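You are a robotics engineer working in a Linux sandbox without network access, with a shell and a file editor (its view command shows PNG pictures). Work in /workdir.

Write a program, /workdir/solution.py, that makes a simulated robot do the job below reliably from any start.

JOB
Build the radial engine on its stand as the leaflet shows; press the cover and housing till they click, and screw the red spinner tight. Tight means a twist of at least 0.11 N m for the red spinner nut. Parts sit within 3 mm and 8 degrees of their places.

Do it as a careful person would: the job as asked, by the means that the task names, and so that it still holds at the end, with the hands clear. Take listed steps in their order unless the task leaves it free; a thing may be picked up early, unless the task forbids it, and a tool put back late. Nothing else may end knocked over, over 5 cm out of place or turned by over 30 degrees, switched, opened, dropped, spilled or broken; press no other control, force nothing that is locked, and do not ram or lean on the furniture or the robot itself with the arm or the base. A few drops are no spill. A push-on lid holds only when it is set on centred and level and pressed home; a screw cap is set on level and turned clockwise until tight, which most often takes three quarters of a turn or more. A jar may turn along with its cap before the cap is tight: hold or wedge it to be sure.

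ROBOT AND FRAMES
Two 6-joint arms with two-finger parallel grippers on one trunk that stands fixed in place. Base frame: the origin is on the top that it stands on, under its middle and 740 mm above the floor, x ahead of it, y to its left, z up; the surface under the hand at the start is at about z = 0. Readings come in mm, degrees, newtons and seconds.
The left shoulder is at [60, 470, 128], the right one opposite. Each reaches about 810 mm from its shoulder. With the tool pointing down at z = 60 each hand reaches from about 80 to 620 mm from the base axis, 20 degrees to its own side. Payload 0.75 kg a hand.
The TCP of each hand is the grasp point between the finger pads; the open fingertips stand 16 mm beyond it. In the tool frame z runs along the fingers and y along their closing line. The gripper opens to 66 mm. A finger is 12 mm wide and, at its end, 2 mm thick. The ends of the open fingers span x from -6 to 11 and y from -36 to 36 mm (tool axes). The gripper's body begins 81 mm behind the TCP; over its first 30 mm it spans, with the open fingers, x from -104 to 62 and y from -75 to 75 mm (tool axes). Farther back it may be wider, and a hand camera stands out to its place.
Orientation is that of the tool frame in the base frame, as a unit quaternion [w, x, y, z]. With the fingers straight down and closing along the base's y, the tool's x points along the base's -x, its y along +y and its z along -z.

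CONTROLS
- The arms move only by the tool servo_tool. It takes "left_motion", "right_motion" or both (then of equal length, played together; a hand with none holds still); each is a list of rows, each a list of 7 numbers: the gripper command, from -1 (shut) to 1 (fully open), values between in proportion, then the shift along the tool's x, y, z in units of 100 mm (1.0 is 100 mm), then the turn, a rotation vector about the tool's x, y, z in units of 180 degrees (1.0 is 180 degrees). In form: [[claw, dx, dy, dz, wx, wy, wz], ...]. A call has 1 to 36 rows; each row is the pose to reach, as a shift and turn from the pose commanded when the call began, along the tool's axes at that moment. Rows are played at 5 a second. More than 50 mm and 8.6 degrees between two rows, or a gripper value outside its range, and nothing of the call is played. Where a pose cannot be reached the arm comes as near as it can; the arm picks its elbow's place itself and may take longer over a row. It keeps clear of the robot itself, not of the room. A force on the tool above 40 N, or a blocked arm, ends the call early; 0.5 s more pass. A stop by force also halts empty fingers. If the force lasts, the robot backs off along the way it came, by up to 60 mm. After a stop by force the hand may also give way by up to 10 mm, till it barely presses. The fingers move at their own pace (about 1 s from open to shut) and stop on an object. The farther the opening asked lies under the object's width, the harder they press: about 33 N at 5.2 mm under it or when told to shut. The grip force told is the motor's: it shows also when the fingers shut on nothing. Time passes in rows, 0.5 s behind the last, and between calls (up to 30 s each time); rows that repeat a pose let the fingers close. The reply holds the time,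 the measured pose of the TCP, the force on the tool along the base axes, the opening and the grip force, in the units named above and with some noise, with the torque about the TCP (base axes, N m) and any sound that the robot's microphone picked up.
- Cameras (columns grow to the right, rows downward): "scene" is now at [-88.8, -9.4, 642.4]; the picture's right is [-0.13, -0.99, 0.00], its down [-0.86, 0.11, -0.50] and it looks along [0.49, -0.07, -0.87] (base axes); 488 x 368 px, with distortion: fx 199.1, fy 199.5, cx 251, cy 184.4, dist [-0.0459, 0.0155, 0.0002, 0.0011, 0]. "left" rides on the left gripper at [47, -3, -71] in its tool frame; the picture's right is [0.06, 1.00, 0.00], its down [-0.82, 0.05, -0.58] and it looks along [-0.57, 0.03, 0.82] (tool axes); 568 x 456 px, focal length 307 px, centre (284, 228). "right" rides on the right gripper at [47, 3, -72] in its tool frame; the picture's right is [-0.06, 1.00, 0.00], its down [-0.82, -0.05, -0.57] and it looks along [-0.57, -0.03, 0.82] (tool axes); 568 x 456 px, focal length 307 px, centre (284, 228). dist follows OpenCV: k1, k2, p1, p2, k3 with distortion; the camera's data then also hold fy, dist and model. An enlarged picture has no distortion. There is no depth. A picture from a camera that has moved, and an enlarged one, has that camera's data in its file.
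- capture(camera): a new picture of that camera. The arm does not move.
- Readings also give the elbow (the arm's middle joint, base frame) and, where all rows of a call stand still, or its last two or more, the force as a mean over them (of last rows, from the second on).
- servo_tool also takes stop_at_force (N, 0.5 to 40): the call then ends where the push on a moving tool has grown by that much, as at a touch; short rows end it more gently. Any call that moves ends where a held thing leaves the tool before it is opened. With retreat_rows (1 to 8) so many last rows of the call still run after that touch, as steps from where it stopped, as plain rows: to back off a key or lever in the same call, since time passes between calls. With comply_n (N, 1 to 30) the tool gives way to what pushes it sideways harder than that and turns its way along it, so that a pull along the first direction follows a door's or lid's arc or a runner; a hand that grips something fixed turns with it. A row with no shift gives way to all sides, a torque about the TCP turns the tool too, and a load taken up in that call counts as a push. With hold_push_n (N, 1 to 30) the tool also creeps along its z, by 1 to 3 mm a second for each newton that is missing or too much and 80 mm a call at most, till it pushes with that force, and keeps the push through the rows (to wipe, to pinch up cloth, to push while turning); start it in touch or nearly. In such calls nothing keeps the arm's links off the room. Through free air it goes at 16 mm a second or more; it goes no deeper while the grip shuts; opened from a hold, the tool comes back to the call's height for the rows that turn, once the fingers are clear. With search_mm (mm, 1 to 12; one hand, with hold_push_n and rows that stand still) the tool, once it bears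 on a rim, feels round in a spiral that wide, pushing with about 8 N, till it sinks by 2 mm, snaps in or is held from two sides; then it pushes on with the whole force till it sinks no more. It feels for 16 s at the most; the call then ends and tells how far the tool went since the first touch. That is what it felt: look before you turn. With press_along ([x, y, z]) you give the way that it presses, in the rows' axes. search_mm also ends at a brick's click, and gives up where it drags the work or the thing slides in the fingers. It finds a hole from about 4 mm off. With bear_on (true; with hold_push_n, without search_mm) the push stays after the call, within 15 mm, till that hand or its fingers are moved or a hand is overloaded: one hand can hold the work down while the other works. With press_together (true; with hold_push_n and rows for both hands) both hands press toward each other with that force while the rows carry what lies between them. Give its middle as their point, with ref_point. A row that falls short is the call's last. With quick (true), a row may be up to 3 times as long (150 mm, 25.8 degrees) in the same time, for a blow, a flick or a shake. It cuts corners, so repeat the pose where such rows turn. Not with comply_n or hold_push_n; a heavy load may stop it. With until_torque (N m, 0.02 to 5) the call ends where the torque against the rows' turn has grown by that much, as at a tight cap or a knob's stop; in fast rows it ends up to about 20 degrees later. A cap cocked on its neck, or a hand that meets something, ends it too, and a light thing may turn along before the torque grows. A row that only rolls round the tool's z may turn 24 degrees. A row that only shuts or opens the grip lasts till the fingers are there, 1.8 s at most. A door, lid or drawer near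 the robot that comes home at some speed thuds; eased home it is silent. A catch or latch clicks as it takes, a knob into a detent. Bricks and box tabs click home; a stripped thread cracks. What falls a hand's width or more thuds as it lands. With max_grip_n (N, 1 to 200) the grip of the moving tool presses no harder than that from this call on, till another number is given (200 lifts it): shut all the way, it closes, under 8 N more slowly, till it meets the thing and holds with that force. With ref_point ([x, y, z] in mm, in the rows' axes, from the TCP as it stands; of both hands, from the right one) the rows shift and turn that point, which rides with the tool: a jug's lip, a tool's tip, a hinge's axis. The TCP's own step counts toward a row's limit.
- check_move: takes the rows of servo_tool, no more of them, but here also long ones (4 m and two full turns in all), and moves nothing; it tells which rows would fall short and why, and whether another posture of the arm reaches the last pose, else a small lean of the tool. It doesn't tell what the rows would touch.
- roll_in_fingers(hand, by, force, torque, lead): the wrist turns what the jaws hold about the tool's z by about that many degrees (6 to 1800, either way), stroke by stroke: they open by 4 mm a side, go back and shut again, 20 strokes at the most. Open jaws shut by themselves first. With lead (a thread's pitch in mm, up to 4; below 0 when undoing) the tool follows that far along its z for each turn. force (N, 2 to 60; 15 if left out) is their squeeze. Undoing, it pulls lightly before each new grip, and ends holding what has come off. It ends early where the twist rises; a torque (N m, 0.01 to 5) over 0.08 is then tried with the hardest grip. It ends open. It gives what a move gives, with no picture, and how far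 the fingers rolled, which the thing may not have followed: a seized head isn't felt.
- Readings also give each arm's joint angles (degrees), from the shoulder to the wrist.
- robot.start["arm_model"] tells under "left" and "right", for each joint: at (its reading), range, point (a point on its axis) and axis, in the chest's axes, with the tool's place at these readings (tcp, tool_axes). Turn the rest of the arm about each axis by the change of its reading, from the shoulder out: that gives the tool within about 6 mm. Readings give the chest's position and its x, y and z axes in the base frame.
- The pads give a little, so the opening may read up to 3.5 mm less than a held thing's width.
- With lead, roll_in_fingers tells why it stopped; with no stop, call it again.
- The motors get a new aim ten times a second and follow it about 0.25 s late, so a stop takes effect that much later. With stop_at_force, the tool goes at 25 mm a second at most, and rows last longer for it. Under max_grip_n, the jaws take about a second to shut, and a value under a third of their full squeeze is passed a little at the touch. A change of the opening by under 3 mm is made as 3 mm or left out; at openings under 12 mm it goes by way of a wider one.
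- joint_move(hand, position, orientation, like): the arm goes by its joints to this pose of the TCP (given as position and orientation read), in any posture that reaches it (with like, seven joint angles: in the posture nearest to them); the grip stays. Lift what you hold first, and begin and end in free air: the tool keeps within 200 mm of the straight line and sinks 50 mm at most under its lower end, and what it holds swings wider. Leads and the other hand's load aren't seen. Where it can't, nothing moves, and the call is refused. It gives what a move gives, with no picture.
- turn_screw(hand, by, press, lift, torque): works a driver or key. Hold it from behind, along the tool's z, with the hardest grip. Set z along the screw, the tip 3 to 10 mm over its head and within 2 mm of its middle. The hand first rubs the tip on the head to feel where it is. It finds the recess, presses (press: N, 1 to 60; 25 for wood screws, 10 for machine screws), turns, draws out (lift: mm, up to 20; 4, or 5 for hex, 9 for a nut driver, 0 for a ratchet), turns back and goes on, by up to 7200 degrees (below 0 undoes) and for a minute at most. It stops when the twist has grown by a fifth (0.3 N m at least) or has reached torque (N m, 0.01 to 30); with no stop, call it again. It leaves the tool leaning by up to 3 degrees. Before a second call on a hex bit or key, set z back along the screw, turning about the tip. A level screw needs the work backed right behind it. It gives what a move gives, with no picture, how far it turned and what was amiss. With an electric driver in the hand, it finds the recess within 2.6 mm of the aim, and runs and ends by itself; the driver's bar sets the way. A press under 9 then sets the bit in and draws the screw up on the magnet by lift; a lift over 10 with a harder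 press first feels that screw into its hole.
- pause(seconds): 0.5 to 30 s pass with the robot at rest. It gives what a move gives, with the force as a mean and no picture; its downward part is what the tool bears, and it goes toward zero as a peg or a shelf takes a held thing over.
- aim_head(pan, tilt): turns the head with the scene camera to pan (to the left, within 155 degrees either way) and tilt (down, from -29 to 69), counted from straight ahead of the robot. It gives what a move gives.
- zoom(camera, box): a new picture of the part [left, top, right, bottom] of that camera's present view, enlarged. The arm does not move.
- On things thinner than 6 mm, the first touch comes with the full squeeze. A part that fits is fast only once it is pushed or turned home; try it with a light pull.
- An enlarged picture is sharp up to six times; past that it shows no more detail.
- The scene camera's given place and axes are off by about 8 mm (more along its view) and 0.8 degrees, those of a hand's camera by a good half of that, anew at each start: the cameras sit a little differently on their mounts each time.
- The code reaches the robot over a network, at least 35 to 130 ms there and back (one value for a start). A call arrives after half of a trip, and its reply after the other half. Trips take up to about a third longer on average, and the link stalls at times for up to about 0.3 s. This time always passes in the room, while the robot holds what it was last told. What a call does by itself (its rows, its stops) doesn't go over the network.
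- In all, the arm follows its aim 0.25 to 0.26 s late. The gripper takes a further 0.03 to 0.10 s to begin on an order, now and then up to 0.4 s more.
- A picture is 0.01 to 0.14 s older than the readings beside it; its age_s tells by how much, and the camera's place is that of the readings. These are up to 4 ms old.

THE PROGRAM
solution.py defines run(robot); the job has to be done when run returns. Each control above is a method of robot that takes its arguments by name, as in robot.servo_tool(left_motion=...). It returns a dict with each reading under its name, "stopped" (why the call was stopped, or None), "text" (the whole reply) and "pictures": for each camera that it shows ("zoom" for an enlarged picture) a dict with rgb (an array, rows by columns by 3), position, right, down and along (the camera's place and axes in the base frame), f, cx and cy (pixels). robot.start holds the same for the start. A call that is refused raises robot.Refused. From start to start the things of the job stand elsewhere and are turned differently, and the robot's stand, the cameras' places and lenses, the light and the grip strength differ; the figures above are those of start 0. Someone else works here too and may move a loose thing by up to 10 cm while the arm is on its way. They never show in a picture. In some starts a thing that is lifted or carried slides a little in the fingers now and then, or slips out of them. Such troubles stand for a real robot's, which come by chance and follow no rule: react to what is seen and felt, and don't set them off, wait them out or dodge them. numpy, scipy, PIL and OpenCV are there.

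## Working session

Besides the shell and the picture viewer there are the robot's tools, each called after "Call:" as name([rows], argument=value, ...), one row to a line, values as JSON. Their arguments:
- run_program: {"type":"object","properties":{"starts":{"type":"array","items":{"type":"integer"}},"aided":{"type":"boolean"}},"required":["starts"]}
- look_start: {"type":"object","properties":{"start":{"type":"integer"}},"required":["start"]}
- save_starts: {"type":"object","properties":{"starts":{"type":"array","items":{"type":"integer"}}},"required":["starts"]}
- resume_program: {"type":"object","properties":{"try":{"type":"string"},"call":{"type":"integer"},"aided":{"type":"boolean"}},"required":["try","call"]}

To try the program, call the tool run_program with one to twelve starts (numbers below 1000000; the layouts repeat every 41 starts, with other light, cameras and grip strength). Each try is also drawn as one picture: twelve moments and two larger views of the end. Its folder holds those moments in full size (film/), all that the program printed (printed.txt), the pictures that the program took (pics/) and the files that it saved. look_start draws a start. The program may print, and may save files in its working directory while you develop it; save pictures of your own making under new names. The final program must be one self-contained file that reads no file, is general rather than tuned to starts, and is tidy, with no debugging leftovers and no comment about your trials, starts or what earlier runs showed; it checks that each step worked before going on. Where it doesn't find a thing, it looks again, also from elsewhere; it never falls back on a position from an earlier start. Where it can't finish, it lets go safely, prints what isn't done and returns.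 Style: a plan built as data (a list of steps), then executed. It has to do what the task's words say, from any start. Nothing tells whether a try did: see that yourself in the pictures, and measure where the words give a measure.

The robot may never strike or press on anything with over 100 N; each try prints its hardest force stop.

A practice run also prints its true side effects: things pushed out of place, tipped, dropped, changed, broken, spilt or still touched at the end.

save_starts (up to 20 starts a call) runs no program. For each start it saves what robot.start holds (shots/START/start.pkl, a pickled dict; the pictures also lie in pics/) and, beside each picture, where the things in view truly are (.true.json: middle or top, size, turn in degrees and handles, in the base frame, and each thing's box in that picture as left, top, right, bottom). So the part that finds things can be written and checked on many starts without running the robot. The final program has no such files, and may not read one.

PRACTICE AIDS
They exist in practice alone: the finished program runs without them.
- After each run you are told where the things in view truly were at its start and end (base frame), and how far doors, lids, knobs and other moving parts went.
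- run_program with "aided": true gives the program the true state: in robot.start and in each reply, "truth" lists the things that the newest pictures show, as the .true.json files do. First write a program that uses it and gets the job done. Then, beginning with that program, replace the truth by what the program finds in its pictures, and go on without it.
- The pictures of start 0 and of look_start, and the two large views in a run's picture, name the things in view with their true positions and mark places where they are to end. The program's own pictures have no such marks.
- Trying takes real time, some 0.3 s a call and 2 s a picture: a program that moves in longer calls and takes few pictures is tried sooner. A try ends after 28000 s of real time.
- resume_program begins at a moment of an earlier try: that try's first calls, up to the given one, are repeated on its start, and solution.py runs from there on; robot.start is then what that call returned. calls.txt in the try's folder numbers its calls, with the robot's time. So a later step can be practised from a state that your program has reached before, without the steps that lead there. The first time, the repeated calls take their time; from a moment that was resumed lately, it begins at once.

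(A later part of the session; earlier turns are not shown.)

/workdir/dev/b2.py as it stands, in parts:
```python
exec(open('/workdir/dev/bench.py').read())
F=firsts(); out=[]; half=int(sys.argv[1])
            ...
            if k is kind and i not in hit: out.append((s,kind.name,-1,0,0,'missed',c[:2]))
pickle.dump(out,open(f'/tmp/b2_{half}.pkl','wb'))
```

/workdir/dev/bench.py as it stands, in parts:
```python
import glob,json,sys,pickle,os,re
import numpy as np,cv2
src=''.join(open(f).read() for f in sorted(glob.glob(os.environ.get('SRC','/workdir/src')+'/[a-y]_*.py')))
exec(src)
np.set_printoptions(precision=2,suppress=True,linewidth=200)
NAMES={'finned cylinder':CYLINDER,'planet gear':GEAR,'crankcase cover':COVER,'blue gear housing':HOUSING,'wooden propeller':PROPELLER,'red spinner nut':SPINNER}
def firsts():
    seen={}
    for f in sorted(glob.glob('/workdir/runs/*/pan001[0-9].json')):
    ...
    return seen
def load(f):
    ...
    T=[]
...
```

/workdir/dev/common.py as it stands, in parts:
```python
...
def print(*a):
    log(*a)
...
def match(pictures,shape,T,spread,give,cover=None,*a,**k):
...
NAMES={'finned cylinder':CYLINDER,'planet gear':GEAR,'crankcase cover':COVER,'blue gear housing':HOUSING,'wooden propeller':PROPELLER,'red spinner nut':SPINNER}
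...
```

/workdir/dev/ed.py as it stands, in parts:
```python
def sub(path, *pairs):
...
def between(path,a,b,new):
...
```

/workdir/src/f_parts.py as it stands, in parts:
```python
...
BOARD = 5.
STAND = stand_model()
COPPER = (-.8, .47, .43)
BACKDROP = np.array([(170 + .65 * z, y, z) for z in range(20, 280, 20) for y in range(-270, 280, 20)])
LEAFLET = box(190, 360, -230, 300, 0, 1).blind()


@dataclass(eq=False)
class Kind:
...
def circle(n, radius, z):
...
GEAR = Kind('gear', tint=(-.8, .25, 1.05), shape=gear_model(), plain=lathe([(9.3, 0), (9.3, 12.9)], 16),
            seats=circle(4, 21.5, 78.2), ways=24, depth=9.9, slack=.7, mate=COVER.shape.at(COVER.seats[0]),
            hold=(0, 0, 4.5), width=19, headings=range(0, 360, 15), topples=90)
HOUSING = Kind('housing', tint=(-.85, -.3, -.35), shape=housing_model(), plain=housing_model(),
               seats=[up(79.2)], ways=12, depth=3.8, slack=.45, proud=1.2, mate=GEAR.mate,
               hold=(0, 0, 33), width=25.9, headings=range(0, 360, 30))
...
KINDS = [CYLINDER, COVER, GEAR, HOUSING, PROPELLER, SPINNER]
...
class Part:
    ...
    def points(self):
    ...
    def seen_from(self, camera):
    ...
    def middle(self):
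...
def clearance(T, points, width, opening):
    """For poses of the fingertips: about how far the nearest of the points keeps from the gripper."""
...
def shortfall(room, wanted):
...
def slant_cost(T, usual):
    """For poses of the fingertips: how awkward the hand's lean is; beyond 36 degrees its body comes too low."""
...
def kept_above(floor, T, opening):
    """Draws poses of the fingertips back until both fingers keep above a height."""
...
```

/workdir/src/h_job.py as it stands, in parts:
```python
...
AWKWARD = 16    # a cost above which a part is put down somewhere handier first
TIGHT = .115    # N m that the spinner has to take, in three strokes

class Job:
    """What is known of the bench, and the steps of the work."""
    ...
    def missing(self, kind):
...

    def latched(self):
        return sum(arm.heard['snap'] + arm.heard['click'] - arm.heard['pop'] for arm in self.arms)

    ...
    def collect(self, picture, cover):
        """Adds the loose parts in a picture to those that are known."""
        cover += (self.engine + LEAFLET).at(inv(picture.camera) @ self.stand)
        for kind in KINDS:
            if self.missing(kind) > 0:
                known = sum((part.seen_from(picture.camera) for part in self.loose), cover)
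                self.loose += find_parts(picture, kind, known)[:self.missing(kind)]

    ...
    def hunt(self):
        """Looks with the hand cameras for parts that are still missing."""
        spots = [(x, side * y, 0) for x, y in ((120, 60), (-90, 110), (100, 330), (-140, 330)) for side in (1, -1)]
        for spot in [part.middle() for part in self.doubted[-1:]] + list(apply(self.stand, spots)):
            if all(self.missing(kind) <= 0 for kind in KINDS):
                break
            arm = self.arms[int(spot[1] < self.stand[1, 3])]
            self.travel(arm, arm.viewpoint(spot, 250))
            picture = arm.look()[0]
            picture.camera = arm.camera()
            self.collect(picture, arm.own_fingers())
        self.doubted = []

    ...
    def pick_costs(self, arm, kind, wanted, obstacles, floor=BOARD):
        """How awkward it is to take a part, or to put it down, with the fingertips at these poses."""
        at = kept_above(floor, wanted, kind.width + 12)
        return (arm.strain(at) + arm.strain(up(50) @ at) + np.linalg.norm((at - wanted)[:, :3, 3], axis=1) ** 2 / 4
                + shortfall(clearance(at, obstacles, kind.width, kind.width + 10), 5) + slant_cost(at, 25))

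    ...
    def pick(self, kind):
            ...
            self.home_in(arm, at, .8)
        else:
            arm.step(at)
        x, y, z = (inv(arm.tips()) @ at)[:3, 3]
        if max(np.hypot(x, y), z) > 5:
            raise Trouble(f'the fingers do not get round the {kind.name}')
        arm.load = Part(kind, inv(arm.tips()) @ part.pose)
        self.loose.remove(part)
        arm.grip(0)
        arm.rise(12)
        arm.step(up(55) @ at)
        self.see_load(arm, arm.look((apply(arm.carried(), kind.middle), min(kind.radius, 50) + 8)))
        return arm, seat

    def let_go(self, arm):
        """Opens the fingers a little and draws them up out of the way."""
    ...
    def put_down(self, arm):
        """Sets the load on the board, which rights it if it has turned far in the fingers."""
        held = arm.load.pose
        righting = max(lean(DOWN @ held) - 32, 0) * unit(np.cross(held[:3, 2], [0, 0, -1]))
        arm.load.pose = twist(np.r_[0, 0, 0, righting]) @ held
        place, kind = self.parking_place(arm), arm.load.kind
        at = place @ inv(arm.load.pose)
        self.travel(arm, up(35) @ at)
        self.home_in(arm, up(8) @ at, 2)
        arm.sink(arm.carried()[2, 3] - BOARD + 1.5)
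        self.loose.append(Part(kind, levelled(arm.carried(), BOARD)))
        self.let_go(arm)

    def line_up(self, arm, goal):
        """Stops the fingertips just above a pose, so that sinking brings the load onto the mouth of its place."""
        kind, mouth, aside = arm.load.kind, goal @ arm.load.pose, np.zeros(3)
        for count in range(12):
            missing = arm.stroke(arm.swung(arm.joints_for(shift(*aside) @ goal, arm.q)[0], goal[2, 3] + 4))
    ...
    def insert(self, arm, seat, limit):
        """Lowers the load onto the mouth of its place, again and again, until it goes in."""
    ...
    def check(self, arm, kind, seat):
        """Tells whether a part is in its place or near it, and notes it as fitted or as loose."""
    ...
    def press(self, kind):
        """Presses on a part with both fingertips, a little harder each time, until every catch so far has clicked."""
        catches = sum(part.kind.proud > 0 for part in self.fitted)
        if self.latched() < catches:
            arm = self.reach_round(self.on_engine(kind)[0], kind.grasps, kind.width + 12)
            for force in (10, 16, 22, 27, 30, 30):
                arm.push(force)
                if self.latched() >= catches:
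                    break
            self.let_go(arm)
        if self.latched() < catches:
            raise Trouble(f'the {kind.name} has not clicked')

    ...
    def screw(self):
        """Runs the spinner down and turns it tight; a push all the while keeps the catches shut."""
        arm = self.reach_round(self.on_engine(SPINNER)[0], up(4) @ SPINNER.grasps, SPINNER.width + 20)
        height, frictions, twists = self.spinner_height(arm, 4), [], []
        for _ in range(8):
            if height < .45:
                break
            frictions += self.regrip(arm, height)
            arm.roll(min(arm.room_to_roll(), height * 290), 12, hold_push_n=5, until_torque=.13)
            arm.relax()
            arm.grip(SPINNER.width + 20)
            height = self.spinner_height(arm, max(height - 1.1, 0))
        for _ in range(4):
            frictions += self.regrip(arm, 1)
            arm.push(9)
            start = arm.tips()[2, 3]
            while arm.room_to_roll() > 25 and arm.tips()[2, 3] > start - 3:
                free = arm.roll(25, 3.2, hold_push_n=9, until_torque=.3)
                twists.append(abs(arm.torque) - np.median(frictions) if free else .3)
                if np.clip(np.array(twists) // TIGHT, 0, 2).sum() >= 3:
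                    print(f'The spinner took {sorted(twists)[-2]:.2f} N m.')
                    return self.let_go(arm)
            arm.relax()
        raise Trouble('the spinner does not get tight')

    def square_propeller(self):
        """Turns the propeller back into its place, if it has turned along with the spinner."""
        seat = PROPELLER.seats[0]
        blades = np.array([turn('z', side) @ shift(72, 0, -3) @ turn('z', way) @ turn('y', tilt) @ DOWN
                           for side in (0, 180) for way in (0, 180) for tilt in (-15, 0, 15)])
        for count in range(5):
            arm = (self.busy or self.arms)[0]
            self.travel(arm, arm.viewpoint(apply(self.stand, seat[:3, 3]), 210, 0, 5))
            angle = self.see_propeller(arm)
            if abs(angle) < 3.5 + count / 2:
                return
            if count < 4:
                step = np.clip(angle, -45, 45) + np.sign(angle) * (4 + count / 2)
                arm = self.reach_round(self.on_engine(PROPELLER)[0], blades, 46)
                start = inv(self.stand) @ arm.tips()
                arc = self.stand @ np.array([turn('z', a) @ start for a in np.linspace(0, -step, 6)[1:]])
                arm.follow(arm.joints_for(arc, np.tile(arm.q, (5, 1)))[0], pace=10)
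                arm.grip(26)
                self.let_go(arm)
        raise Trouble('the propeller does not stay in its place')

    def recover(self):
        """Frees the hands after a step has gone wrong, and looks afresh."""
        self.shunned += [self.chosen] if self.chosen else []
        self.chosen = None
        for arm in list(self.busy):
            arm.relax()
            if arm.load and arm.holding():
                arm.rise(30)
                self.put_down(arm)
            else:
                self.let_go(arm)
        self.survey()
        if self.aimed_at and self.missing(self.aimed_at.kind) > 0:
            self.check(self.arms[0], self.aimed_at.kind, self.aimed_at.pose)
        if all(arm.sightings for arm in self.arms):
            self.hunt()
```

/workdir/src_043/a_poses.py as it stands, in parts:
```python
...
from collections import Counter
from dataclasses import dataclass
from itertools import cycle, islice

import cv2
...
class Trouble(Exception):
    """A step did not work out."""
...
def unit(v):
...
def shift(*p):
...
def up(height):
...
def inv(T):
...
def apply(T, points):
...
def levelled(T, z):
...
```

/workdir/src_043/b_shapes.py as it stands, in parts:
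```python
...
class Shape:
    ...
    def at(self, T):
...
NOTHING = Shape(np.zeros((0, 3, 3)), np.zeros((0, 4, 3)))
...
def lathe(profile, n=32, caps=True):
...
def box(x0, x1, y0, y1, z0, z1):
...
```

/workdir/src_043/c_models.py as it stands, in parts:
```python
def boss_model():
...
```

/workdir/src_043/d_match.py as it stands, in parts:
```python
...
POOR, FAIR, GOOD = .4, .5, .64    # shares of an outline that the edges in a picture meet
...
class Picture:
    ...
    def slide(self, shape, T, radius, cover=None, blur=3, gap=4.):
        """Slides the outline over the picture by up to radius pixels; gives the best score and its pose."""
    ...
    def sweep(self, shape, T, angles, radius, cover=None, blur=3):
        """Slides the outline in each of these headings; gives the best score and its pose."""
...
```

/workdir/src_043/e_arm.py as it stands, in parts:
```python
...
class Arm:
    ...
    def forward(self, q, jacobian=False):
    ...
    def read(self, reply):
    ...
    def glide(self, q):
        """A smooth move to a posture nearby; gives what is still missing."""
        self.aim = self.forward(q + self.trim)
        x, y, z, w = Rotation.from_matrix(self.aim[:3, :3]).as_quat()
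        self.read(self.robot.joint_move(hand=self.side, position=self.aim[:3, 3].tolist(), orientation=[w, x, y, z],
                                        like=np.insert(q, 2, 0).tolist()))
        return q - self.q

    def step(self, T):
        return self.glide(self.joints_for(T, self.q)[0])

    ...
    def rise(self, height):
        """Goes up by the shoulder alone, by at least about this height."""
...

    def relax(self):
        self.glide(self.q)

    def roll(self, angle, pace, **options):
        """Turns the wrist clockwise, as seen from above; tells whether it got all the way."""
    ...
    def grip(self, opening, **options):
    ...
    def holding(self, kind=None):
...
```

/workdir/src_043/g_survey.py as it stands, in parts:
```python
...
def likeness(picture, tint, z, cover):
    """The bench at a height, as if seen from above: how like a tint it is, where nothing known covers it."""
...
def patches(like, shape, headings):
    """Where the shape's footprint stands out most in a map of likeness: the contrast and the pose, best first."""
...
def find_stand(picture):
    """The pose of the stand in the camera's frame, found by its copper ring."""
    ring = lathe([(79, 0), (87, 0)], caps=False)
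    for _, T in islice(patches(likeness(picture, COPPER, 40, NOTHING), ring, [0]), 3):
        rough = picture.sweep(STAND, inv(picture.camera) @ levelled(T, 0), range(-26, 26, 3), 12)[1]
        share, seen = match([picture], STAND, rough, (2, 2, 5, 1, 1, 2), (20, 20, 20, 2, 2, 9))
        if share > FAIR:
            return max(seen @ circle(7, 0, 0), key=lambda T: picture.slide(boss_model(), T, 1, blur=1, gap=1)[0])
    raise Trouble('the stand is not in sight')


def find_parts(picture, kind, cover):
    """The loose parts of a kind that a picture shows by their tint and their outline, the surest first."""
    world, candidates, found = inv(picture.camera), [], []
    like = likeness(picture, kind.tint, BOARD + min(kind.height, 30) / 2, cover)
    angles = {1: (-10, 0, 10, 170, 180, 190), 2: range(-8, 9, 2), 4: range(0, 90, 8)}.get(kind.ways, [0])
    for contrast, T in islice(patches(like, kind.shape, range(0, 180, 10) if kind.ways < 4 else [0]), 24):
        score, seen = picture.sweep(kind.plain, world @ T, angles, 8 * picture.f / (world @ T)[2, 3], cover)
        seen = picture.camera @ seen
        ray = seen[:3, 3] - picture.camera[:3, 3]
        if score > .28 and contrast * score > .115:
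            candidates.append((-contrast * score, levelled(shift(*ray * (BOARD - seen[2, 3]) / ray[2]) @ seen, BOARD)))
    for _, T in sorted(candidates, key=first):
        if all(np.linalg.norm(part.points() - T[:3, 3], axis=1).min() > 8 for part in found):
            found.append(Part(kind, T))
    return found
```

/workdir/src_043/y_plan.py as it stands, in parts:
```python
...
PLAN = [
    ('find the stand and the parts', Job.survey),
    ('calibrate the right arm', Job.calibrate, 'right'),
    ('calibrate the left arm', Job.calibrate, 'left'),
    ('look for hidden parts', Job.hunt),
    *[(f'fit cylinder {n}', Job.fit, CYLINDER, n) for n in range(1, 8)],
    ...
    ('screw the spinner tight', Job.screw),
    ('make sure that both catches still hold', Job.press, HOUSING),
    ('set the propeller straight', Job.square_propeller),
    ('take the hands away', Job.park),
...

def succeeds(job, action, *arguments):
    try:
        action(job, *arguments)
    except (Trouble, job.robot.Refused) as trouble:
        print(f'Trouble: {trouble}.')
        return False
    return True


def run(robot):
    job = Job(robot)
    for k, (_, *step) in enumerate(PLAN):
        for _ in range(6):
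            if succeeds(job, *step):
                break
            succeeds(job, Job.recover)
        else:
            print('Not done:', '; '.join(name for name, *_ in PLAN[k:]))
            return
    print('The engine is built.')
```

```bash
cd /workdir && cat > dev/b3.py <<'E'
exec(open('/workdir/dev/bench.py').read())
F=firsts(); out=[]; half=int(sys.argv[1])
LIGHTS=[(0,0,0),(.4,.06,.06),(-.35,0,0),(.8,.1,.1)]
for s in sorted(F)[half::2]:
    p,stand,T=load(F[s]); cover=(STAND+LEAFLET).at(inv(p.camera)@stand); world=inv(p.camera)
    found=[]
    for kind in KINDS: found+=find_parts(p,kind,sum((q.seen_from(p.camera) for q in found),cover))[:len(kind.seats)]
    for kind in KINDS:
      cv=sum((q.seen_from(p.camera) for q in found if KINDS.index(q.kind)<KINDS.index(kind)),cover)
      for L,light in enumerate(LIGHTS):
        like=likeness(p,np.add(kind.tint,light),BOARD+min(kind.height,30)/2,cv); hit=set()
        angles={1:(-10,0,10,170,180,190),2:range(-8,9,2),4:range(0,90,8)}.get(kind.ways,[0])
        for n,(contrast,P) in enumerate(islice(patches(like,kind.shape,range(0,180,10) if kind.ways<4 else [0]),24)):
            score,seen=p.sweep(kind.plain,world@P,angles,8*p.f/(world@P)[2,3],cv)
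            ds=[(np.hypot(*(c[:2]-P[:2,3])),i) for i,(k,c,_) in enumerate(T) if k is kind]; d,i=min(ds+[(999,-1)])
            other=min(np.hypot(*(c[:2]-P[:2,3])) for k,c,_ in T)
            tag='true' if d<18 and i not in hit else 'dup' if d<kind.radius+8 else 'other' if other<45 else 'false'
            if kind is GEAR and tag=='false' and any(q.kind is GEAR and np.hypot(*(q.pose-P)[:2,3])<15 for q in found): tag='dup'
            if tag=='true': hit.add(i)
            out.append((s,kind.name,n,contrast,score,tag,P[:2,3],L,i))
pickle.dump(out,open(f'/tmp/b2_{half}.pkl','wb'))
E
cat > dev/b3s.py <<'E'
import pickle,numpy as np
np.set_printoptions(precision=2,suppress=True,linewidth=200)
R=pickle.load(open('/tmp/b2_0.pkl','rb'))+pickle.load(open('/tmp/b2_1.pkl','rb'))
for k in ['cylinder','cover','gear','housing','propeller','spinner']:
    best={}
    for r in R:
        if r[1]==k and r[5]=='true': best.setdefault((r[0],r[8]),np.zeros(4))[r[7]]=r[3]*r[4]
    print(k,len(best)); print('   weakest',[(s[0],v.round(2).tolist()) for s,v in sorted(best.items(),key=lambda x:x[1].max())[:4]])
    print('   weakest0',[(s[0],v.round(2).tolist()) for s,v in sorted(best.items(),key=lambda x:x[1][0])[:3]])
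    for L in range(4):
        f=[r for r in R if r[1]==k and r[5] in('false','other') and r[7]==L and r[4]>.28]
        if f: print('   light',L,'pass',sum(r[3]*r[4]>.115 for r in f),[(r[0],r[5][0],round(float(r[3]),2),round(r[4],2),*r[6].astype(int).tolist()) for r in sorted(f,key=lambda r:-r[4]*r[3])[:4]])
E
export OMP_NUM_THREADS=1; time (python3 dev/b3.py 0 & python3 dev/b3.py 1; wait); python3 dev/b3s.py
```

```text
cylinder 532
   weakest [(137, [0.14, 0.12, 0.13, 0.0]), (219, [0.15, 0.13, 0.13, 0.0]), (96, [0.15, 0.12, 0.14, 0.0]), (140, [0.14, 0.07, 0.15, 0.0])]
   weakest0 [(254, [0.1, 0.25, 0.0, 0.19]), (254, [0.11, 0.28, 0.07, 0.19]), (254, [0.13, 0.2, 0.1, 0.12])]
   light 0 pass 0 [(95, 'o', 0.31, 0.3, 448, -204), (14, 'o', 0.28, 0.29, 448, -218), (131, 'o', 0.28, 0.29, 436, -220), (218, 'o', 0.27, 0.28, 458, -202)]
   light 1 pass 0 [(208, 'o', 0.3, 0.29, 456, -204), (217, 'f', 0.23, 0.29, 194, -200), (94, 'f', 0.23, 0.28, 192, -206), (176, 'f', 0.21, 0.29, 206, -208)]
   light 3 pass 0 [(50, 'f', 0.25, 0.29, 300, 30), (93, 'f', 0.25, 0.29, 396, 72), (216, 'f', 0.24, 0.29, 536, -146), (250, 'f', 0.24, 0.28, 406, 76)]
cover 76
   weakest [(177, [0.08, 0.0, 0.21, 0.0]), (248, [0.27, 0.0, 0.23, 0.0]), (208, [0.3, 0.0, 0.24, 0.0]), (51, [0.31, 0.16, 0.2, 0.0])]
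   weakest0 [(177, [0.08, 0.0, 0.21, 0.0]), (248, [0.27, 0.0, 0.23, 0.0]), (131, [0.29, 0.0, 0.32, 0.0])]
   light 0 pass 0 [(48, 'f', 0.36, 0.31, 30, -4), (50, 'f', 0.34, 0.32, 30, 8), (175, 'f', 0.37, 0.28, 30, -2), (211, 'f', 0.34, 0.29, 30, 14)]
   light 2 pass 7 [(48, 'f', 0.49, 0.31, 30, -4), (50, 'f', 0.47, 0.32, 30, 6), (139, 'f', 0.47, 0.29, 30, -2), (211, 'f', 0.43, 0.29, 30, 14)]
gear 292
   weakest [(167, [0.24, 0.13, 0.16, 0.0]), (126, [0.25, 0.11, 0.18, 0.0]), (208, [0.19, 0.0, 0.25, 0.0]), (44, [0.27, 0.08, 0.25, 0.0])]
   weakest0 [(208, [0.19, 0.0, 0.25, 0.0]), (167, [0.24, 0.13, 0.16, 0.0]), (126, [0.25, 0.11, 0.18, 0.0])]
housing 76
   weakest [(2, [0.29, 0.14, 0.25, 0.0]), (125, [0.3, 0.12, 0.26, 0.0]), (248, [0.3, 0.14, 0.24, 0.0]), (220, [0.3, 0.13, 0.26, 0.0])]
   weakest0 [(177, [0.28, 0.0, 0.32, 0.0]), (2, [0.29, 0.14, 0.25, 0.0]), (125, [0.3, 0.12, 0.26, 0.0])]
propeller 76
   weakest [(224, [0.2, 0.0, 0.18, 0.0]), (48, [0.2, 0.0, 0.2, 0.0]), (142, [0.2, 0.0, 0.18, 0.0]), (253, [0.2, 0.0, 0.16, 0.0])]
   weakest0 [(177, [0.19, 0.0, 0.24, 0.0]), (224, [0.2, 0.0, 0.18, 0.0]), (48, [0.2, 0.0, 0.2, 0.0])]
   light 0 pass 2 [(208, 'f', 0.34, 0.39, 530, -118), (208, 'f', 0.32, 0.36, 532, -178), (248, 'o', 0.29, 0.38, 528, -118), (248, 'f', 0.26, 0.4, 526, 4)]
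   light 1 pass 0 [(208, 'f', 0.18, 0.4, 530, -38), (248, 'o', 0.15, 0.38, 528, -118), (248, 'o', 0.16, 0.31, 534, -220)]
   light 2 pass 0 [(248, 'f', 0.22, 0.37, 526, 68), (208, 'f', 0.2, 0.39, 530, -120), (208, 'f', 0.19, 0.36, 532, -188), (248, 'o', 0.17, 0.38, 528, -118)]
spinner 76
   weakest [(50, [0.23, 0.13, 0.21, 0.0]), (220, [0.24, 0.2, 0.19, 0.0]), (214, [0.24, 0.15, 0.21, 0.0]), (221, [0.23, 0.13, 0.24, 0.0])]
   weakest0 [(175, [0.15, 0.25, 0.09, 0.11]), (254, [0.2, 0.38, 0.12, 0.25]), (221, [0.23, 0.13, 0.24, 0.0])]
real	7m13.154s
user	14m12.590s
sys	0m1.237s
```

```bash
cd /workdir && awk '/^\[185\]/{f=1} f' runs/045_start252/log.txt | grep -v "true \|SAYS \['stops so far: [0-9], the hardest at [0-9]* N'\]" | cut -c1-250 | head -40; sed -n '186,200p' runs/045_start252/calls.txt | cut -c1-200
```

```text
[185]    home_in [-0.26  1.05 -0.77  0.19  0.05 -0.2 ] [ 0.  -2.2  2.2]
[195]    home_in [-0.52 -1.39  0.42  0.24 -0.06  0.08] [-2.7 -3.8  6.7]
[196]    grip (0,) 27.0
[200]       see_load spinner 0.52
[200]    held [   5.43    0.23    5.11  107.88    4.27 -141.49] 27.0
[200] seat cost 3754.0746833655344
[205]    joint_move SAYS ['stops so far: 1, the hardest at 43 N', 'stopped (left hand): the force on the tool passed its limit at 43 N (the readings are from after the stop); the commanded pose is now the measured one']
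[207]    joint_move SAYS ['stops so far: 2, the hardest at 43 N', 'stopped (left hand): the force on the tool passed its limit at 43 N (the readings are from after the stop); the commanded pose is now the measured one']
[209]    joint_move SAYS ['stops so far: 3, the hardest at 50 N', 'stopped (left hand): the force on the tool passed its limit at 50 N (the readings are from after the stop); the commanded pose is now the measured one']
[211]    joint_move SAYS ['stops so far: 4, the hardest at 50 N', 'stopped (left hand): the force on the tool passed its limit at 43 N (the readings are from after the stop); the commanded pose is now the measured one']
[211]    home_in [-9.14 -5.52 -9.44  0.62  0.79 -1.28] [ 1.4 -1.1  2.8]
[212]    joint_move SAYS ['stops so far: 5, the hardest at 50 N', 'stopped (left hand): the force on the tool passed its limit at 49 N (the readings are from after the stop); the commanded pose is now the measured one']
[212]    sink [22.4] [ 0.  -1.2  1.7] load z 25.8
[214]    grip (21.8,) 20.7
[216] put down spinner [250.88 167.33   5.     0.     0.    80.64]
[220] now red spinner nut [313.0, 158.0, 18.0] tilt 102 yaw 45.0
[220] NOT FOUND spinner
[220] The engine is built.
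[220] end t 281.5 real 267
186 243.1 s joint_move
187 243.9 s joint_move
188 244.7 s joint_move
189 245.4 s joint_move
190 246.2 s joint_move
191 247.0 s joint_move
192 247.8 s joint_move
193 248.6 s joint_move
194 249.4 s joint_move
195 250.2 s joint_move
196 251.6 s servo_tool
197 252.4 s joint_move
198 253.3 s joint_move
199 253.3 s capture
200 253.4 s zoom
```

```bash
cd /workdir && cat > /tmp/e3.py <<'E'
exec(open('/workdir/dev/ed.py').read())
sub('src/a_poses.py',"from dataclasses import dataclass\nfrom itertools import cycle, islice\n","from contextlib import suppress\nfrom dataclasses import dataclass\nfrom itertools import cycle, islice, product\n")
sub('src/e_arm.py',
"""                                        like=np.insert(q, 2, 0).tolist()))
""","""                                        like=np.insert(q, 2, 0).tolist()))
        if self.reply['stopped']:
            self.aim = self.forward(self.q)
            raise Trouble(f'the {self.side} arm was stopped')
""",
"""    def relax(self):
        self.glide(self.q)
""","""    def relax(self):
        with suppress(Trouble):
            self.glide(self.q)
""")
sub('src/f_parts.py',
"LEAFLET = box(190, 360, -230, 300, 0, 1).blind()\n",
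"LEAFLET = box(190, 360, -230, 300, 0, 1).blind()\nTRUNK = lathe([(60, 0), (60, 60)], 12).blind()\nLIGHTS = [(0, 0, 0), (.4, .06, .06), (-.35, 0, 0)]    # what even light, sun and shade add to a tint\n")
sub('src/g_survey.py',
"def find_parts(picture, kind, cover):","def find_parts(picture, kind, light, cover):",
"likeness(picture, kind.tint, BOARD","likeness(picture, np.add(kind.tint, light), BOARD",
"""    for _, T in islice(patches(likeness(picture, COPPER, 40, NOTHING), ring, [0]), 3):
        rough = picture.sweep(STAND, inv(picture.camera) @ levelled(T, 0), range(-26, 26, 3), 12)[1]
        share, seen = match([picture], STAND, rough, (2, 2, 5, 1, 1, 2), (20, 20, 20, 2, 2, 9))
        if share > FAIR:
            return max(seen @ circle(7, 0, 0), key=lambda T: picture.slide(boss_model(), T, 1, blur=1, gap=1)[0])
""","""    for light in LIGHTS:
        for _, T in islice(patches(likeness(picture, np.add(COPPER, light), 40, NOTHING), ring, [0]), 3):
            rough = picture.sweep(STAND, inv(picture.camera) @ levelled(T, 0), range(-26, 26, 3), 12)[1]
            share, seen = match([picture], STAND, rough, (2, 2, 5, 1, 1, 2), (20, 20, 20, 2, 2, 9))
            if share > FAIR:
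                return max(seen @ circle(7, 0, 0), key=lambda T: picture.slide(boss_model(), T, 1, blur=1, gap=1)[0])
""")
sub('src/h_job.py',
"""        cover += (self.engine + LEAFLET).at(inv(picture.camera) @ self.stand)
        for kind in KINDS:
""","""        cover += ((self.engine + LEAFLET).at(self.stand) + TRUNK).at(inv(picture.camera))
        for light, kind in product(LIGHTS, KINDS):
""",
"find_parts(picture, kind, known)","find_parts(picture, kind, light, known)",
"""        at = kept_above(floor, wanted, kind.width + 12)
""","""        at = kept_above(floor, wanted, kind.width + 12)
        room = np.min([clearance(up(z) @ at, obstacles, kind.width, kind.width + 10) for z in (0, 25)], 0)
""",
"+ shortfall(clearance(at, obstacles, kind.width, kind.width + 10), 5) + slant_cost(at, 25))","+ shortfall(room, 5) + slant_cost(at, 25))",
"""        arm.grip(0)
        arm.rise(12)
""","""        arm.grip(0)
        x, y, z = apply(inv(self.stand), part.points()).T
        if under := RING - np.hypot(x, y)[z < 35].min(initial=RING):
            at = shift(*unit((at - self.stand)[:2, 3]) * (under + 8), 2) @ at
            arm.step(at)
        arm.rise(12)
""",
"TIGHT = .115","RING = 89    # how far the stand's ring reaches out; what lies under it is drawn out before it is lifted\nTIGHT = .115",
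'''        """Runs the spinner down and turns it tight; a push all the while keeps the catches shut."""
''','''        """Runs the spinner down and turns it tight; a push all the while keeps the catches shut."""
        self.press(HOUSING)
''',
"""                    print(f'The spinner took {sorted(twists)[-2]:.2f} N m.')
                    return self.let_go(arm)
""","""                    self.let_go(arm)
                    if self.latched() < self.catches():
                        raise Trouble('a catch has come open')
                    print(f'The spinner took {sorted(twists)[-2]:.2f} N m.')
                    return
""",
"""    def latched(self):
""","""    def catches(self):
        return sum(part.kind.proud > 0 for part in self.fitted)

    def latched(self):
""",
"""        catches = sum(part.kind.proud > 0 for part in self.fitted)
        if self.latched() < catches:
            arm =""","""        if self.latched() < self.catches():
            arm =""",
"if self.latched() >= catches:","if self.latched() >= self.catches():",
"""        if self.latched() < catches:
            raise""","""        if self.latched() < self.catches():
            raise""",
"""        for count in range(5):
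            arm = (self.busy or self.arms)[0]
""","""        for count in range(5):
            self.press(HOUSING)
            arm = (self.busy or self.arms)[0]
""",
"""        spots = [(x, side * y, 0) for x, y""","""        if not all(arm.sightings for arm in self.arms):
            return
        spots = [(x, side * y, 0) for x, y""")
between('src/h_job.py',"    def recover(self):",None,'''    # ------------------------------------------------------------ after trouble

    def unload(self):
        """Puts down what is still in the fingers; another grasp is to be tried next time."""
        self.shunned += [self.chosen] if self.chosen else []
        self.chosen = None
        for arm in [arm for arm in self.busy if arm.load and arm.holding()]:
            arm.relax()
            arm.rise(30)
            self.put_down(arm)

    def open_hands(self):
        for arm in self.busy:
            self.let_go(arm)

    def review(self):
        """Looks whether a missing part has been left at the place that it was meant for."""
        if self.aimed_at and self.missing(self.aimed_at.kind) > 0:
            self.check(self.arms[0], self.aimed_at.kind, self.aimed_at.pose)


''')
sub('src/y_plan.py',"    ('make sure that both catches still hold', Job.press, HOUSING),\n","",
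"""]


def succeeds""","""]
RECOVERY = [Job.unload, Job.open_hands, Job.survey, Job.review, Job.hunt]


def succeeds""",
"except (Trouble, job.robot.Refused) as trouble:","except (Trouble, ValueError, job.robot.Refused) as trouble:",
"""            succeeds(job, Job.recover)
        else:
""","""            for action in RECOVERY:
                succeeds(job, action)
        else:
            succeeds(job, Job.park)
""")
E
python3 /tmp/e3.py && cat > dev/x_hunt.py <<'E'
def _cmp(job,T,tag):
    miss=[];used=[]
    for k,c in T:
        ds=[np.hypot(*(p.middle()[:2]-c[:2])) if p.kind is k else 999 for p in job.loose]
        if min(ds+[999])<25: used.append(int(np.argmin(ds)))
        else: miss.append((k.name,c[:2].round().tolist()))
    print(tag,'missed',miss,'extra',[(p.kind.name,p.middle()[:2].round().tolist()) for i,p in enumerate(job.loose) if i not in used])
KNOWN=[]
def note(job):
    T=[(NAMES[t['name']],apply(job.stand,np.array(t['centre'])-[370.3,15.1,0])) for t in job.robot.truth if t['name'] in NAMES]
    _cmp(job,T,'survey'); KNOWN[:]=[(p.kind,p.middle()) for p in job.loose]
def blind(job):
    job.loose=[]; job.hunt(); _cmp(job,KNOWN,'hunt')
PLAN[3:]=[('blind',blind)]; PLAN.insert(1,('note',note))
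E
./mk.sh dev/x_hunt.py && python3 -c "import solution"
```

```text
(no output)
```

Call:
run_program(starts=[254,177,175,256,257,258], aided=true)

```text
start 254: the program ran to its end; ended at 133 s after 76 calls; force stops 0; side effects: none; picture: runs/046_start254/film.png
truly, at the start (base frame, mm): finned cylinder middle [493.0, 461.0, 16.0], turned -66.0 degrees; finned cylinder middle [315.0, 293.0, 18.0], turned 46.0 degrees; finned cylinder middle [448.0, 171.0, 18.0], turned 22.0 degrees; finned cylinder middle [354.0, 420.0, 18.0], turned 25.0 degrees; finned cylinder middle [583.0, 383.0, 13.0], turned -134.0 degrees; finned cylinder middle [497.0, 109.0, 18.0], turned -91.0 degrees; finned cylinder middle [70.0, 174.0, 13.0], turned -131.0 degrees; planet gear middle [330.0, 172.0, 12.0], turned 17.0 degrees; planet gear middle [359.0, -384.0, 12.0], turned -154.0 degrees; planet gear middle [533.0, -244.0, 7.0], turned 73.0 degrees; planet gear middle [312.0, -349.0, 12.0], turned 124.0 degrees; wooden propeller middle [197.0, -212.0, 12.0], turned -58.0 degrees; crankcase cover middle [430.0, -205.0, 18.0], turned -179.0 degrees; blue gear housing middle [455.0, -404.0, 37.0], turned -131.0 degrees; red spinner nut middle [249.0, 105.0, 21.0], turned -154.0 degrees; engine stand middle [372.0, 15.0, 40.0], turned -90.0 degrees
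truly, at the end (base frame, mm): finned cylinder middle [493.0, 461.0, 16.0], turned -66.0 degrees; finned cylinder middle [315.0, 293.0, 18.0], turned 46.0 degrees; finned cylinder middle [448.0, 171.0, 18.0], turned 22.0 degrees; finned cylinder middle [354.0, 420.0, 18.0], turned 25.0 degrees; finned cylinder middle [583.0, 383.0, 13.0], turned -134.0 degrees; finned cylinder middle [497.0, 109.0, 18.0], turned -91.0 degrees; finned cylinder middle [70.0, 174.0, 13.0], turned -131.0 degrees; planet gear middle [330.0, 172.0, 12.0], turned 17.0 degrees; planet gear middle [359.0, -384.0, 12.0], turned -154.0 degrees; planet gear middle [533.0, -244.0, 7.0], turned 73.0 degrees; planet gear middle [312.0, -349.0, 12.0], turned 124.0 degrees; wooden propeller middle [197.0, -212.0, 12.0], turned -58.0 degrees; crankcase cover middle [430.0, -205.0, 18.0], turned -179.0 degrees; blue gear housing middle [455.0, -404.0, 37.0], turned -131.0 degrees; red spinner nut middle [249.0, 105.0, 21.0], turned -154.0 degrees; red tray middle [300.0, 665.0, 14.0], turned -90.0 degrees
[14] survey missed [] extra []
[76] hunt missed [('cylinder', [59.0, 160.0]), ('housing', [454.0, -413.0])] extra [('cylinder', [423.0, -222.0]), ('housing', [439.0, -372.0])]
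[76] The engine is built.
[76] end t 132.9 real 124

start 177: the program ran to its end; ended at 139 s after 76 calls; force stops 0; side effects: none; picture: runs/046_start177/film.png
truly, at the start (base frame, mm): finned cylinder middle [447.0, 347.0, 18.0], turned -93.0 degrees; finned cylinder middle [507.0, 321.0, 18.0], turned 82.0 degrees; finned cylinder middle [365.0, -128.0, 18.0], turned -102.0 degrees; finned cylinder middle [387.0, 454.0, 15.0], turned 0.0 degrees; finned cylinder middle [327.0, 300.0, 18.0], turned -26.0 degrees; finned cylinder middle [383.0, 159.0, 18.0], turned 65.0 degrees; finned cylinder middle [277.0, 417.0, 18.0], turned -146.0 degrees; planet gear middle [493.0, -31.0, 12.0], turned 63.0 degrees; planet gear middle [314.0, -201.0, 12.0], turned 8.0 degrees; planet gear middle [462.0, -350.0, 12.0], turned -4.0 degrees; wooden propeller middle [181.0, -259.0, 10.0], turned 84.0 degrees; crankcase cover middle [445.0, -190.0, 18.0], turned -90.0 degrees; blue gear housing middle [377.0, -428.0, 35.0], turned 18.0 degrees; red spinner nut middle [230.0, -89.0, 21.0], turned -76.0 degrees; engine stand middle [372.0, 15.0, 40.0], turned -90.0 degrees; cream work board middle [355.0, 15.0, 3.0], turned -90.0 degrees
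truly, at the end (base frame, mm): finned cylinder middle [447.0, 347.0, 18.0], turned -93.0 degrees; finned cylinder middle [507.0, 321.0, 18.0], turned 82.0 degrees; finned cylinder middle [365.0, -128.0, 18.0], turned -102.0 degrees; finned cylinder middle [387.0, 454.0, 15.0], turned 0.0 degrees; finned cylinder middle [327.0, 300.0, 18.0], turned -26.0 degrees; finned cylinder middle [383.0, 159.0, 18.0], turned 65.0 degrees; finned cylinder middle [277.0, 417.0, 18.0], turned -146.0 degrees; planet gear middle [493.0, -31.0, 12.0], turned 63.0 degrees; planet gear middle [314.0, -201.0, 12.0], turned 8.0 degrees; planet gear middle [476.0, -402.0, 12.0], turned 51.0 degrees; planet gear middle [462.0, -350.0, 12.0], turned -4.0 degrees; wooden propeller middle [181.0, -259.0, 10.0], turned 84.0 degrees; crankcase cover middle [445.0, -190.0, 18.0], turned -90.0 degrees; blue gear housing middle [377.0, -428.0, 35.0], turned 18.0 degrees; red spinner nut middle [230.0, -89.0, 21.0], turned -76.0 degrees; red tray middle [300.0, 665.0, 14.0], turned -90.0 degrees
[14] survey missed [] extra []
[76] hunt missed [] extra []
[76] The engine is built.
[76] end t 139.2 real 130

start 175: the program ran to its end; ended at 128 s after 76 calls; force stops 0; side effects: none; picture: runs/046_start175/film.png
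truly, at the start (base frame, mm): finned cylinder middle [517.0, 438.0, 17.0], turned -90.0 degrees; finned cylinder middle [312.0, 269.0, 18.0], turned 54.0 degrees; finned cylinder middle [327.0, 189.0, 18.0], turned -107.0 degrees; finned cylinder middle [462.0, 297.0, 18.0], turned -39.0 degrees; finned cylinder middle [454.0, 423.0, 18.0], turned 111.0 degrees; finned cylinder middle [395.0, 199.0, 18.0], turned -169.0 degrees; finned cylinder middle [236.0, 237.0, 18.0], turned 135.0 degrees; planet gear middle [326.0, -160.0, 12.0], turned -46.0 degrees; planet gear middle [519.0, -341.0, 12.0], turned 62.0 degrees; planet gear middle [339.0, -404.0, 12.0], turned 43.0 degrees; planet gear middle [532.0, -301.0, 7.0], turned -71.0 degrees; wooden propeller middle [180.0, -21.0, 10.0], turned -67.0 degrees; crankcase cover middle [439.0, -210.0, 18.0], turned 22.0 degrees; blue gear housing middle [429.0, -422.0, 36.0], turned -9.0 degrees; red spinner nut middle [236.0, 457.0, 18.0], turned -75.0 degrees; engine stand middle [372.0, 15.0, 40.0], turned -90.0 degrees
truly, at the end (base frame, mm): finned cylinder middle [517.0, 438.0, 17.0], turned -90.0 degrees; finned cylinder middle [312.0, 269.0, 18.0], turned 54.0 degrees; finned cylinder middle [327.0, 189.0, 18.0], turned -107.0 degrees; finned cylinder middle [462.0, 297.0, 18.0], turned -39.0 degrees; finned cylinder middle [454.0, 423.0, 18.0], turned 111.0 degrees; finned cylinder middle [395.0, 199.0, 18.0], turned -169.0 degrees; finned cylinder middle [236.0, 237.0, 18.0], turned 135.0 degrees; planet gear middle [326.0, -160.0, 12.0], turned -46.0 degrees; planet gear middle [519.0, -341.0, 12.0], turned 62.0 degrees; planet gear middle [339.0, -404.0, 12.0], turned 43.0 degrees; planet gear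 middle [532.0, -301.0, 7.0], turned -71.0 degrees; wooden propeller middle [180.0, -21.0, 10.0], turned -67.0 degrees; crankcase cover middle [439.0, -210.0, 18.0], turned 22.0 degrees; blue gear housing middle [429.0, -422.0, 36.0], turned -9.0 degrees; red spinner nut middle [236.0, 457.0, 18.0], turned -75.0 degrees; red tray middle [300.0, 665.0, 14.0], turned -90.0 degrees
[14] survey missed [] extra []
[76] hunt missed [('cylinder', [525.0, 434.0]), ('cylinder', [244.0, 233.0]), ('gear', [350.0, -406.0]), ('housing', [440.0, -424.0]), ('propeller', [188.0, -24.0])] extra [('gear', [532.0, -288.0]), ('housing', [426.0, -387.0]), ('cylinder', [263.0, 201.0])]
[76] The engine is built.
[76] end t 127.6 real 118

start 256: the program ran to its end; ended at 127 s after 76 calls; force stops 0; side effects: none; picture: runs/046_start256/film.png
truly, at the start (base frame, mm): finned cylinder middle [465.0, 292.0, 18.0], turned 180.0 degrees; finned cylinder middle [504.0, 421.0, 18.0], turned -43.0 degrees; finned cylinder middle [496.0, 206.0, 18.0], turned 93.0 degrees; finned cylinder middle [428.0, 383.0, 18.0], turned 139.0 degrees; finned cylinder middle [326.0, 243.0, 18.0], turned -115.0 degrees; finned cylinder middle [402.0, 180.0, 18.0], turned 74.0 degrees; finned cylinder middle [199.0, 148.0, 18.0], turned -151.0 degrees; planet gear middle [460.0, -109.0, 12.0], turned 86.0 degrees; planet gear middle [312.0, -402.0, 12.0], turned 112.0 degrees; planet gear middle [452.0, -401.0, 12.0], turned 127.0 degrees; planet gear middle [527.0, -262.0, 9.0], turned -157.0 degrees; wooden propeller middle [227.0, -374.0, 12.0], turned -107.0 degrees; crankcase cover middle [445.0, -190.0, 18.0], turned -90.0 degrees; blue gear housing middle [340.0, -239.0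, 37.0], turned 86.0 degrees; red spinner nut middle [225.0, 383.0, 21.0], turned 86.0 degrees; engine stand middle [372.0, 15.0, 40.0], turned -90.0 degrees
truly, at the end (base frame, mm): finned cylinder middle [465.0, 292.0, 18.0], turned 180.0 degrees; finned cylinder middle [504.0, 421.0, 18.0], turned -43.0 degrees; finned cylinder middle [496.0, 206.0, 18.0], turned 93.0 degrees; finned cylinder middle [428.0, 383.0, 18.0], turned 139.0 degrees; finned cylinder middle [326.0, 243.0, 18.0], turned -115.0 degrees; finned cylinder middle [402.0, 180.0, 18.0], turned 74.0 degrees; finned cylinder middle [199.0, 148.0, 18.0], turned -151.0 degrees; planet gear middle [460.0, -109.0, 12.0], turned 86.0 degrees; planet gear middle [312.0, -402.0, 12.0], turned 112.0 degrees; planet gear middle [452.0, -401.0, 12.0], turned 127.0 degrees; planet gear middle [527.0, -262.0, 9.0], turned -157.0 degrees; wooden propeller middle [227.0, -374.0, 12.0], turned -107.0 degrees; crankcase cover middle [445.0, -190.0, 18.0], turned -90.0 degrees; blue gear housing middle [340.0, -239.0, 37.0], turned 86.0 degrees; red spinner nut middle [225.0, 383.0, 21.0], turned 86.0 degrees; red tray middle [300.0, 665.0, 14.0], turned -90.0 degrees
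[14] survey missed [] extra []
[76] hunt missed [('gear', [442.0, -397.0])] extra [('gear', [514.0, -248.0])]
[76] The engine is built.
[76] end t 127.2 real 116

start 257: the program ran to its end; ended at 130 s after 76 calls; force stops 0; side effects: none; picture: runs/046_start257/film.png
truly, at the start (base frame, mm): finned cylinder middle [517.0, 438.0, 17.0], turned -90.0 degrees; finned cylinder middle [312.0, 269.0, 18.0], turned 54.0 degrees; finned cylinder middle [327.0, 189.0, 18.0], turned -107.0 degrees; finned cylinder middle [462.0, 297.0, 18.0], turned -39.0 degrees; finned cylinder middle [454.0, 423.0, 18.0], turned 111.0 degrees; finned cylinder middle [395.0, 199.0, 18.0], turned -169.0 degrees; finned cylinder middle [236.0, 237.0, 18.0], turned 135.0 degrees; planet gear middle [326.0, -160.0, 12.0], turned -46.0 degrees; planet gear middle [519.0, -341.0, 12.0], turned 62.0 degrees; planet gear middle [339.0, -404.0, 12.0], turned 43.0 degrees; planet gear middle [532.0, -301.0, 7.0], turned -71.0 degrees; wooden propeller middle [180.0, -21.0, 10.0], turned -67.0 degrees; crankcase cover middle [439.0, -210.0, 18.0], turned 22.0 degrees; blue gear housing middle [429.0, -422.0, 36.0], turned -9.0 degrees; red spinner nut middle [236.0, 457.0, 18.0], turned -75.0 degrees; engine stand middle [372.0, 15.0, 40.0], turned -90.0 degrees
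truly, at the end (base frame, mm): finned cylinder middle [517.0, 438.0, 17.0], turned -90.0 degrees; finned cylinder middle [312.0, 269.0, 18.0], turned 54.0 degrees; finned cylinder middle [327.0, 189.0, 18.0], turned -107.0 degrees; finned cylinder middle [462.0, 297.0, 18.0], turned -39.0 degrees; finned cylinder middle [454.0, 423.0, 18.0], turned 111.0 degrees; finned cylinder middle [395.0, 199.0, 18.0], turned -169.0 degrees; finned cylinder middle [236.0, 237.0, 18.0], turned 135.0 degrees; planet gear middle [326.0, -160.0, 12.0], turned -46.0 degrees; planet gear middle [519.0, -341.0, 12.0], turned 62.0 degrees; planet gear middle [339.0, -404.0, 12.0], turned 43.0 degrees; planet gear middle [532.0, -301.0, 7.0], turned -71.0 degrees; wooden propeller middle [180.0, -21.0, 10.0], turned -67.0 degrees; crankcase cover middle [439.0, -210.0, 18.0], turned 22.0 degrees; blue gear housing middle [429.0, -422.0, 36.0], turned -9.0 degrees; red spinner nut middle [236.0, 457.0, 18.0], turned -75.0 degrees; red tray middle [300.0, 665.0, 14.0], turned -90.0 degrees
[14] survey missed [] extra []
[76] hunt missed [('cylinder', [545.0, 424.0]), ('cylinder', [261.0, 227.0]), ('housing', [445.0, -433.0]), ('propeller', [200.0, -29.0])] extra [('housing', [437.0, -408.0]), ('cylinder', [274.0, 192.0])]
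[76] The engine is built.
[76] end t 130.0 real 115

start 258: the program ran to its end; ended at 126 s after 76 calls; force stops 0; side effects: none; picture: runs/046_start258/film.png
truly, at the start (base frame, mm): finned cylinder middle [442.0, 267.0, 18.0], turned -16.0 degrees; finned cylinder middle [504.0, 378.0, 18.0], turned -173.0 degrees; finned cylinder middle [457.0, 159.0, 18.0], turned -60.0 degrees; finned cylinder middle [324.0, 457.0, 13.0], turned 2.0 degrees; finned cylinder middle [404.0, 331.0, 18.0], turned 18.0 degrees; finned cylinder middle [330.0, 212.0, 18.0], turned -136.0 degrees; finned cylinder middle [243.0, 91.0, 18.0], turned -103.0 degrees; planet gear middle [317.0, -118.0, 12.0], turned 44.0 degrees; planet gear middle [360.0, -378.0, 12.0], turned 38.0 degrees; planet gear middle [415.0, -422.0, 9.0], turned 69.0 degrees; planet gear middle [417.0, -382.0, 12.0], turned -83.0 degrees; wooden propeller middle [197.0, -255.0, 12.0], turned -116.0 degrees; crankcase cover middle [463.0, -149.0, 18.0], turned 78.0 degrees; blue gear housing middle [429.0, -272.0, 37.0], turned -104.0 degrees; red spinner nut middle [230.0, -59.0, 21.0], turned 25.0 degrees; engine stand middle [372.0, 15.0, 40.0], turned -90.0 degrees
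truly, at the end (base frame, mm): finned cylinder middle [442.0, 267.0, 18.0], turned -16.0 degrees; finned cylinder middle [504.0, 378.0, 18.0], turned -173.0 degrees; finned cylinder middle [457.0, 159.0, 18.0], turned -60.0 degrees; finned cylinder middle [324.0, 457.0, 13.0], turned 2.0 degrees; finned cylinder middle [404.0, 331.0, 18.0], turned 18.0 degrees; finned cylinder middle [330.0, 212.0, 18.0], turned -136.0 degrees; finned cylinder middle [243.0, 91.0, 18.0], turned -103.0 degrees; planet gear middle [317.0, -118.0, 12.0], turned 44.0 degrees; planet gear middle [360.0, -378.0, 12.0], turned 38.0 degrees; planet gear middle [415.0, -422.0, 9.0], turned 69.0 degrees; planet gear middle [417.0, -382.0, 12.0], turned -83.0 degrees; wooden propeller middle [197.0, -255.0, 12.0], turned -116.0 degrees; crankcase cover middle [463.0, -149.0, 18.0], turned 78.0 degrees; blue gear housing middle [429.0, -272.0, 37.0], turned -104.0 degrees; red spinner nut middle [230.0, -59.0, 21.0], turned 25.0 degrees; red tray middle [300.0, 665.0, 14.0], turned -90.0 degrees
[14] survey missed [] extra []
[76] hunt missed [] extra []
[76] The engine is built.
[76] end t 125.5 real 110
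```

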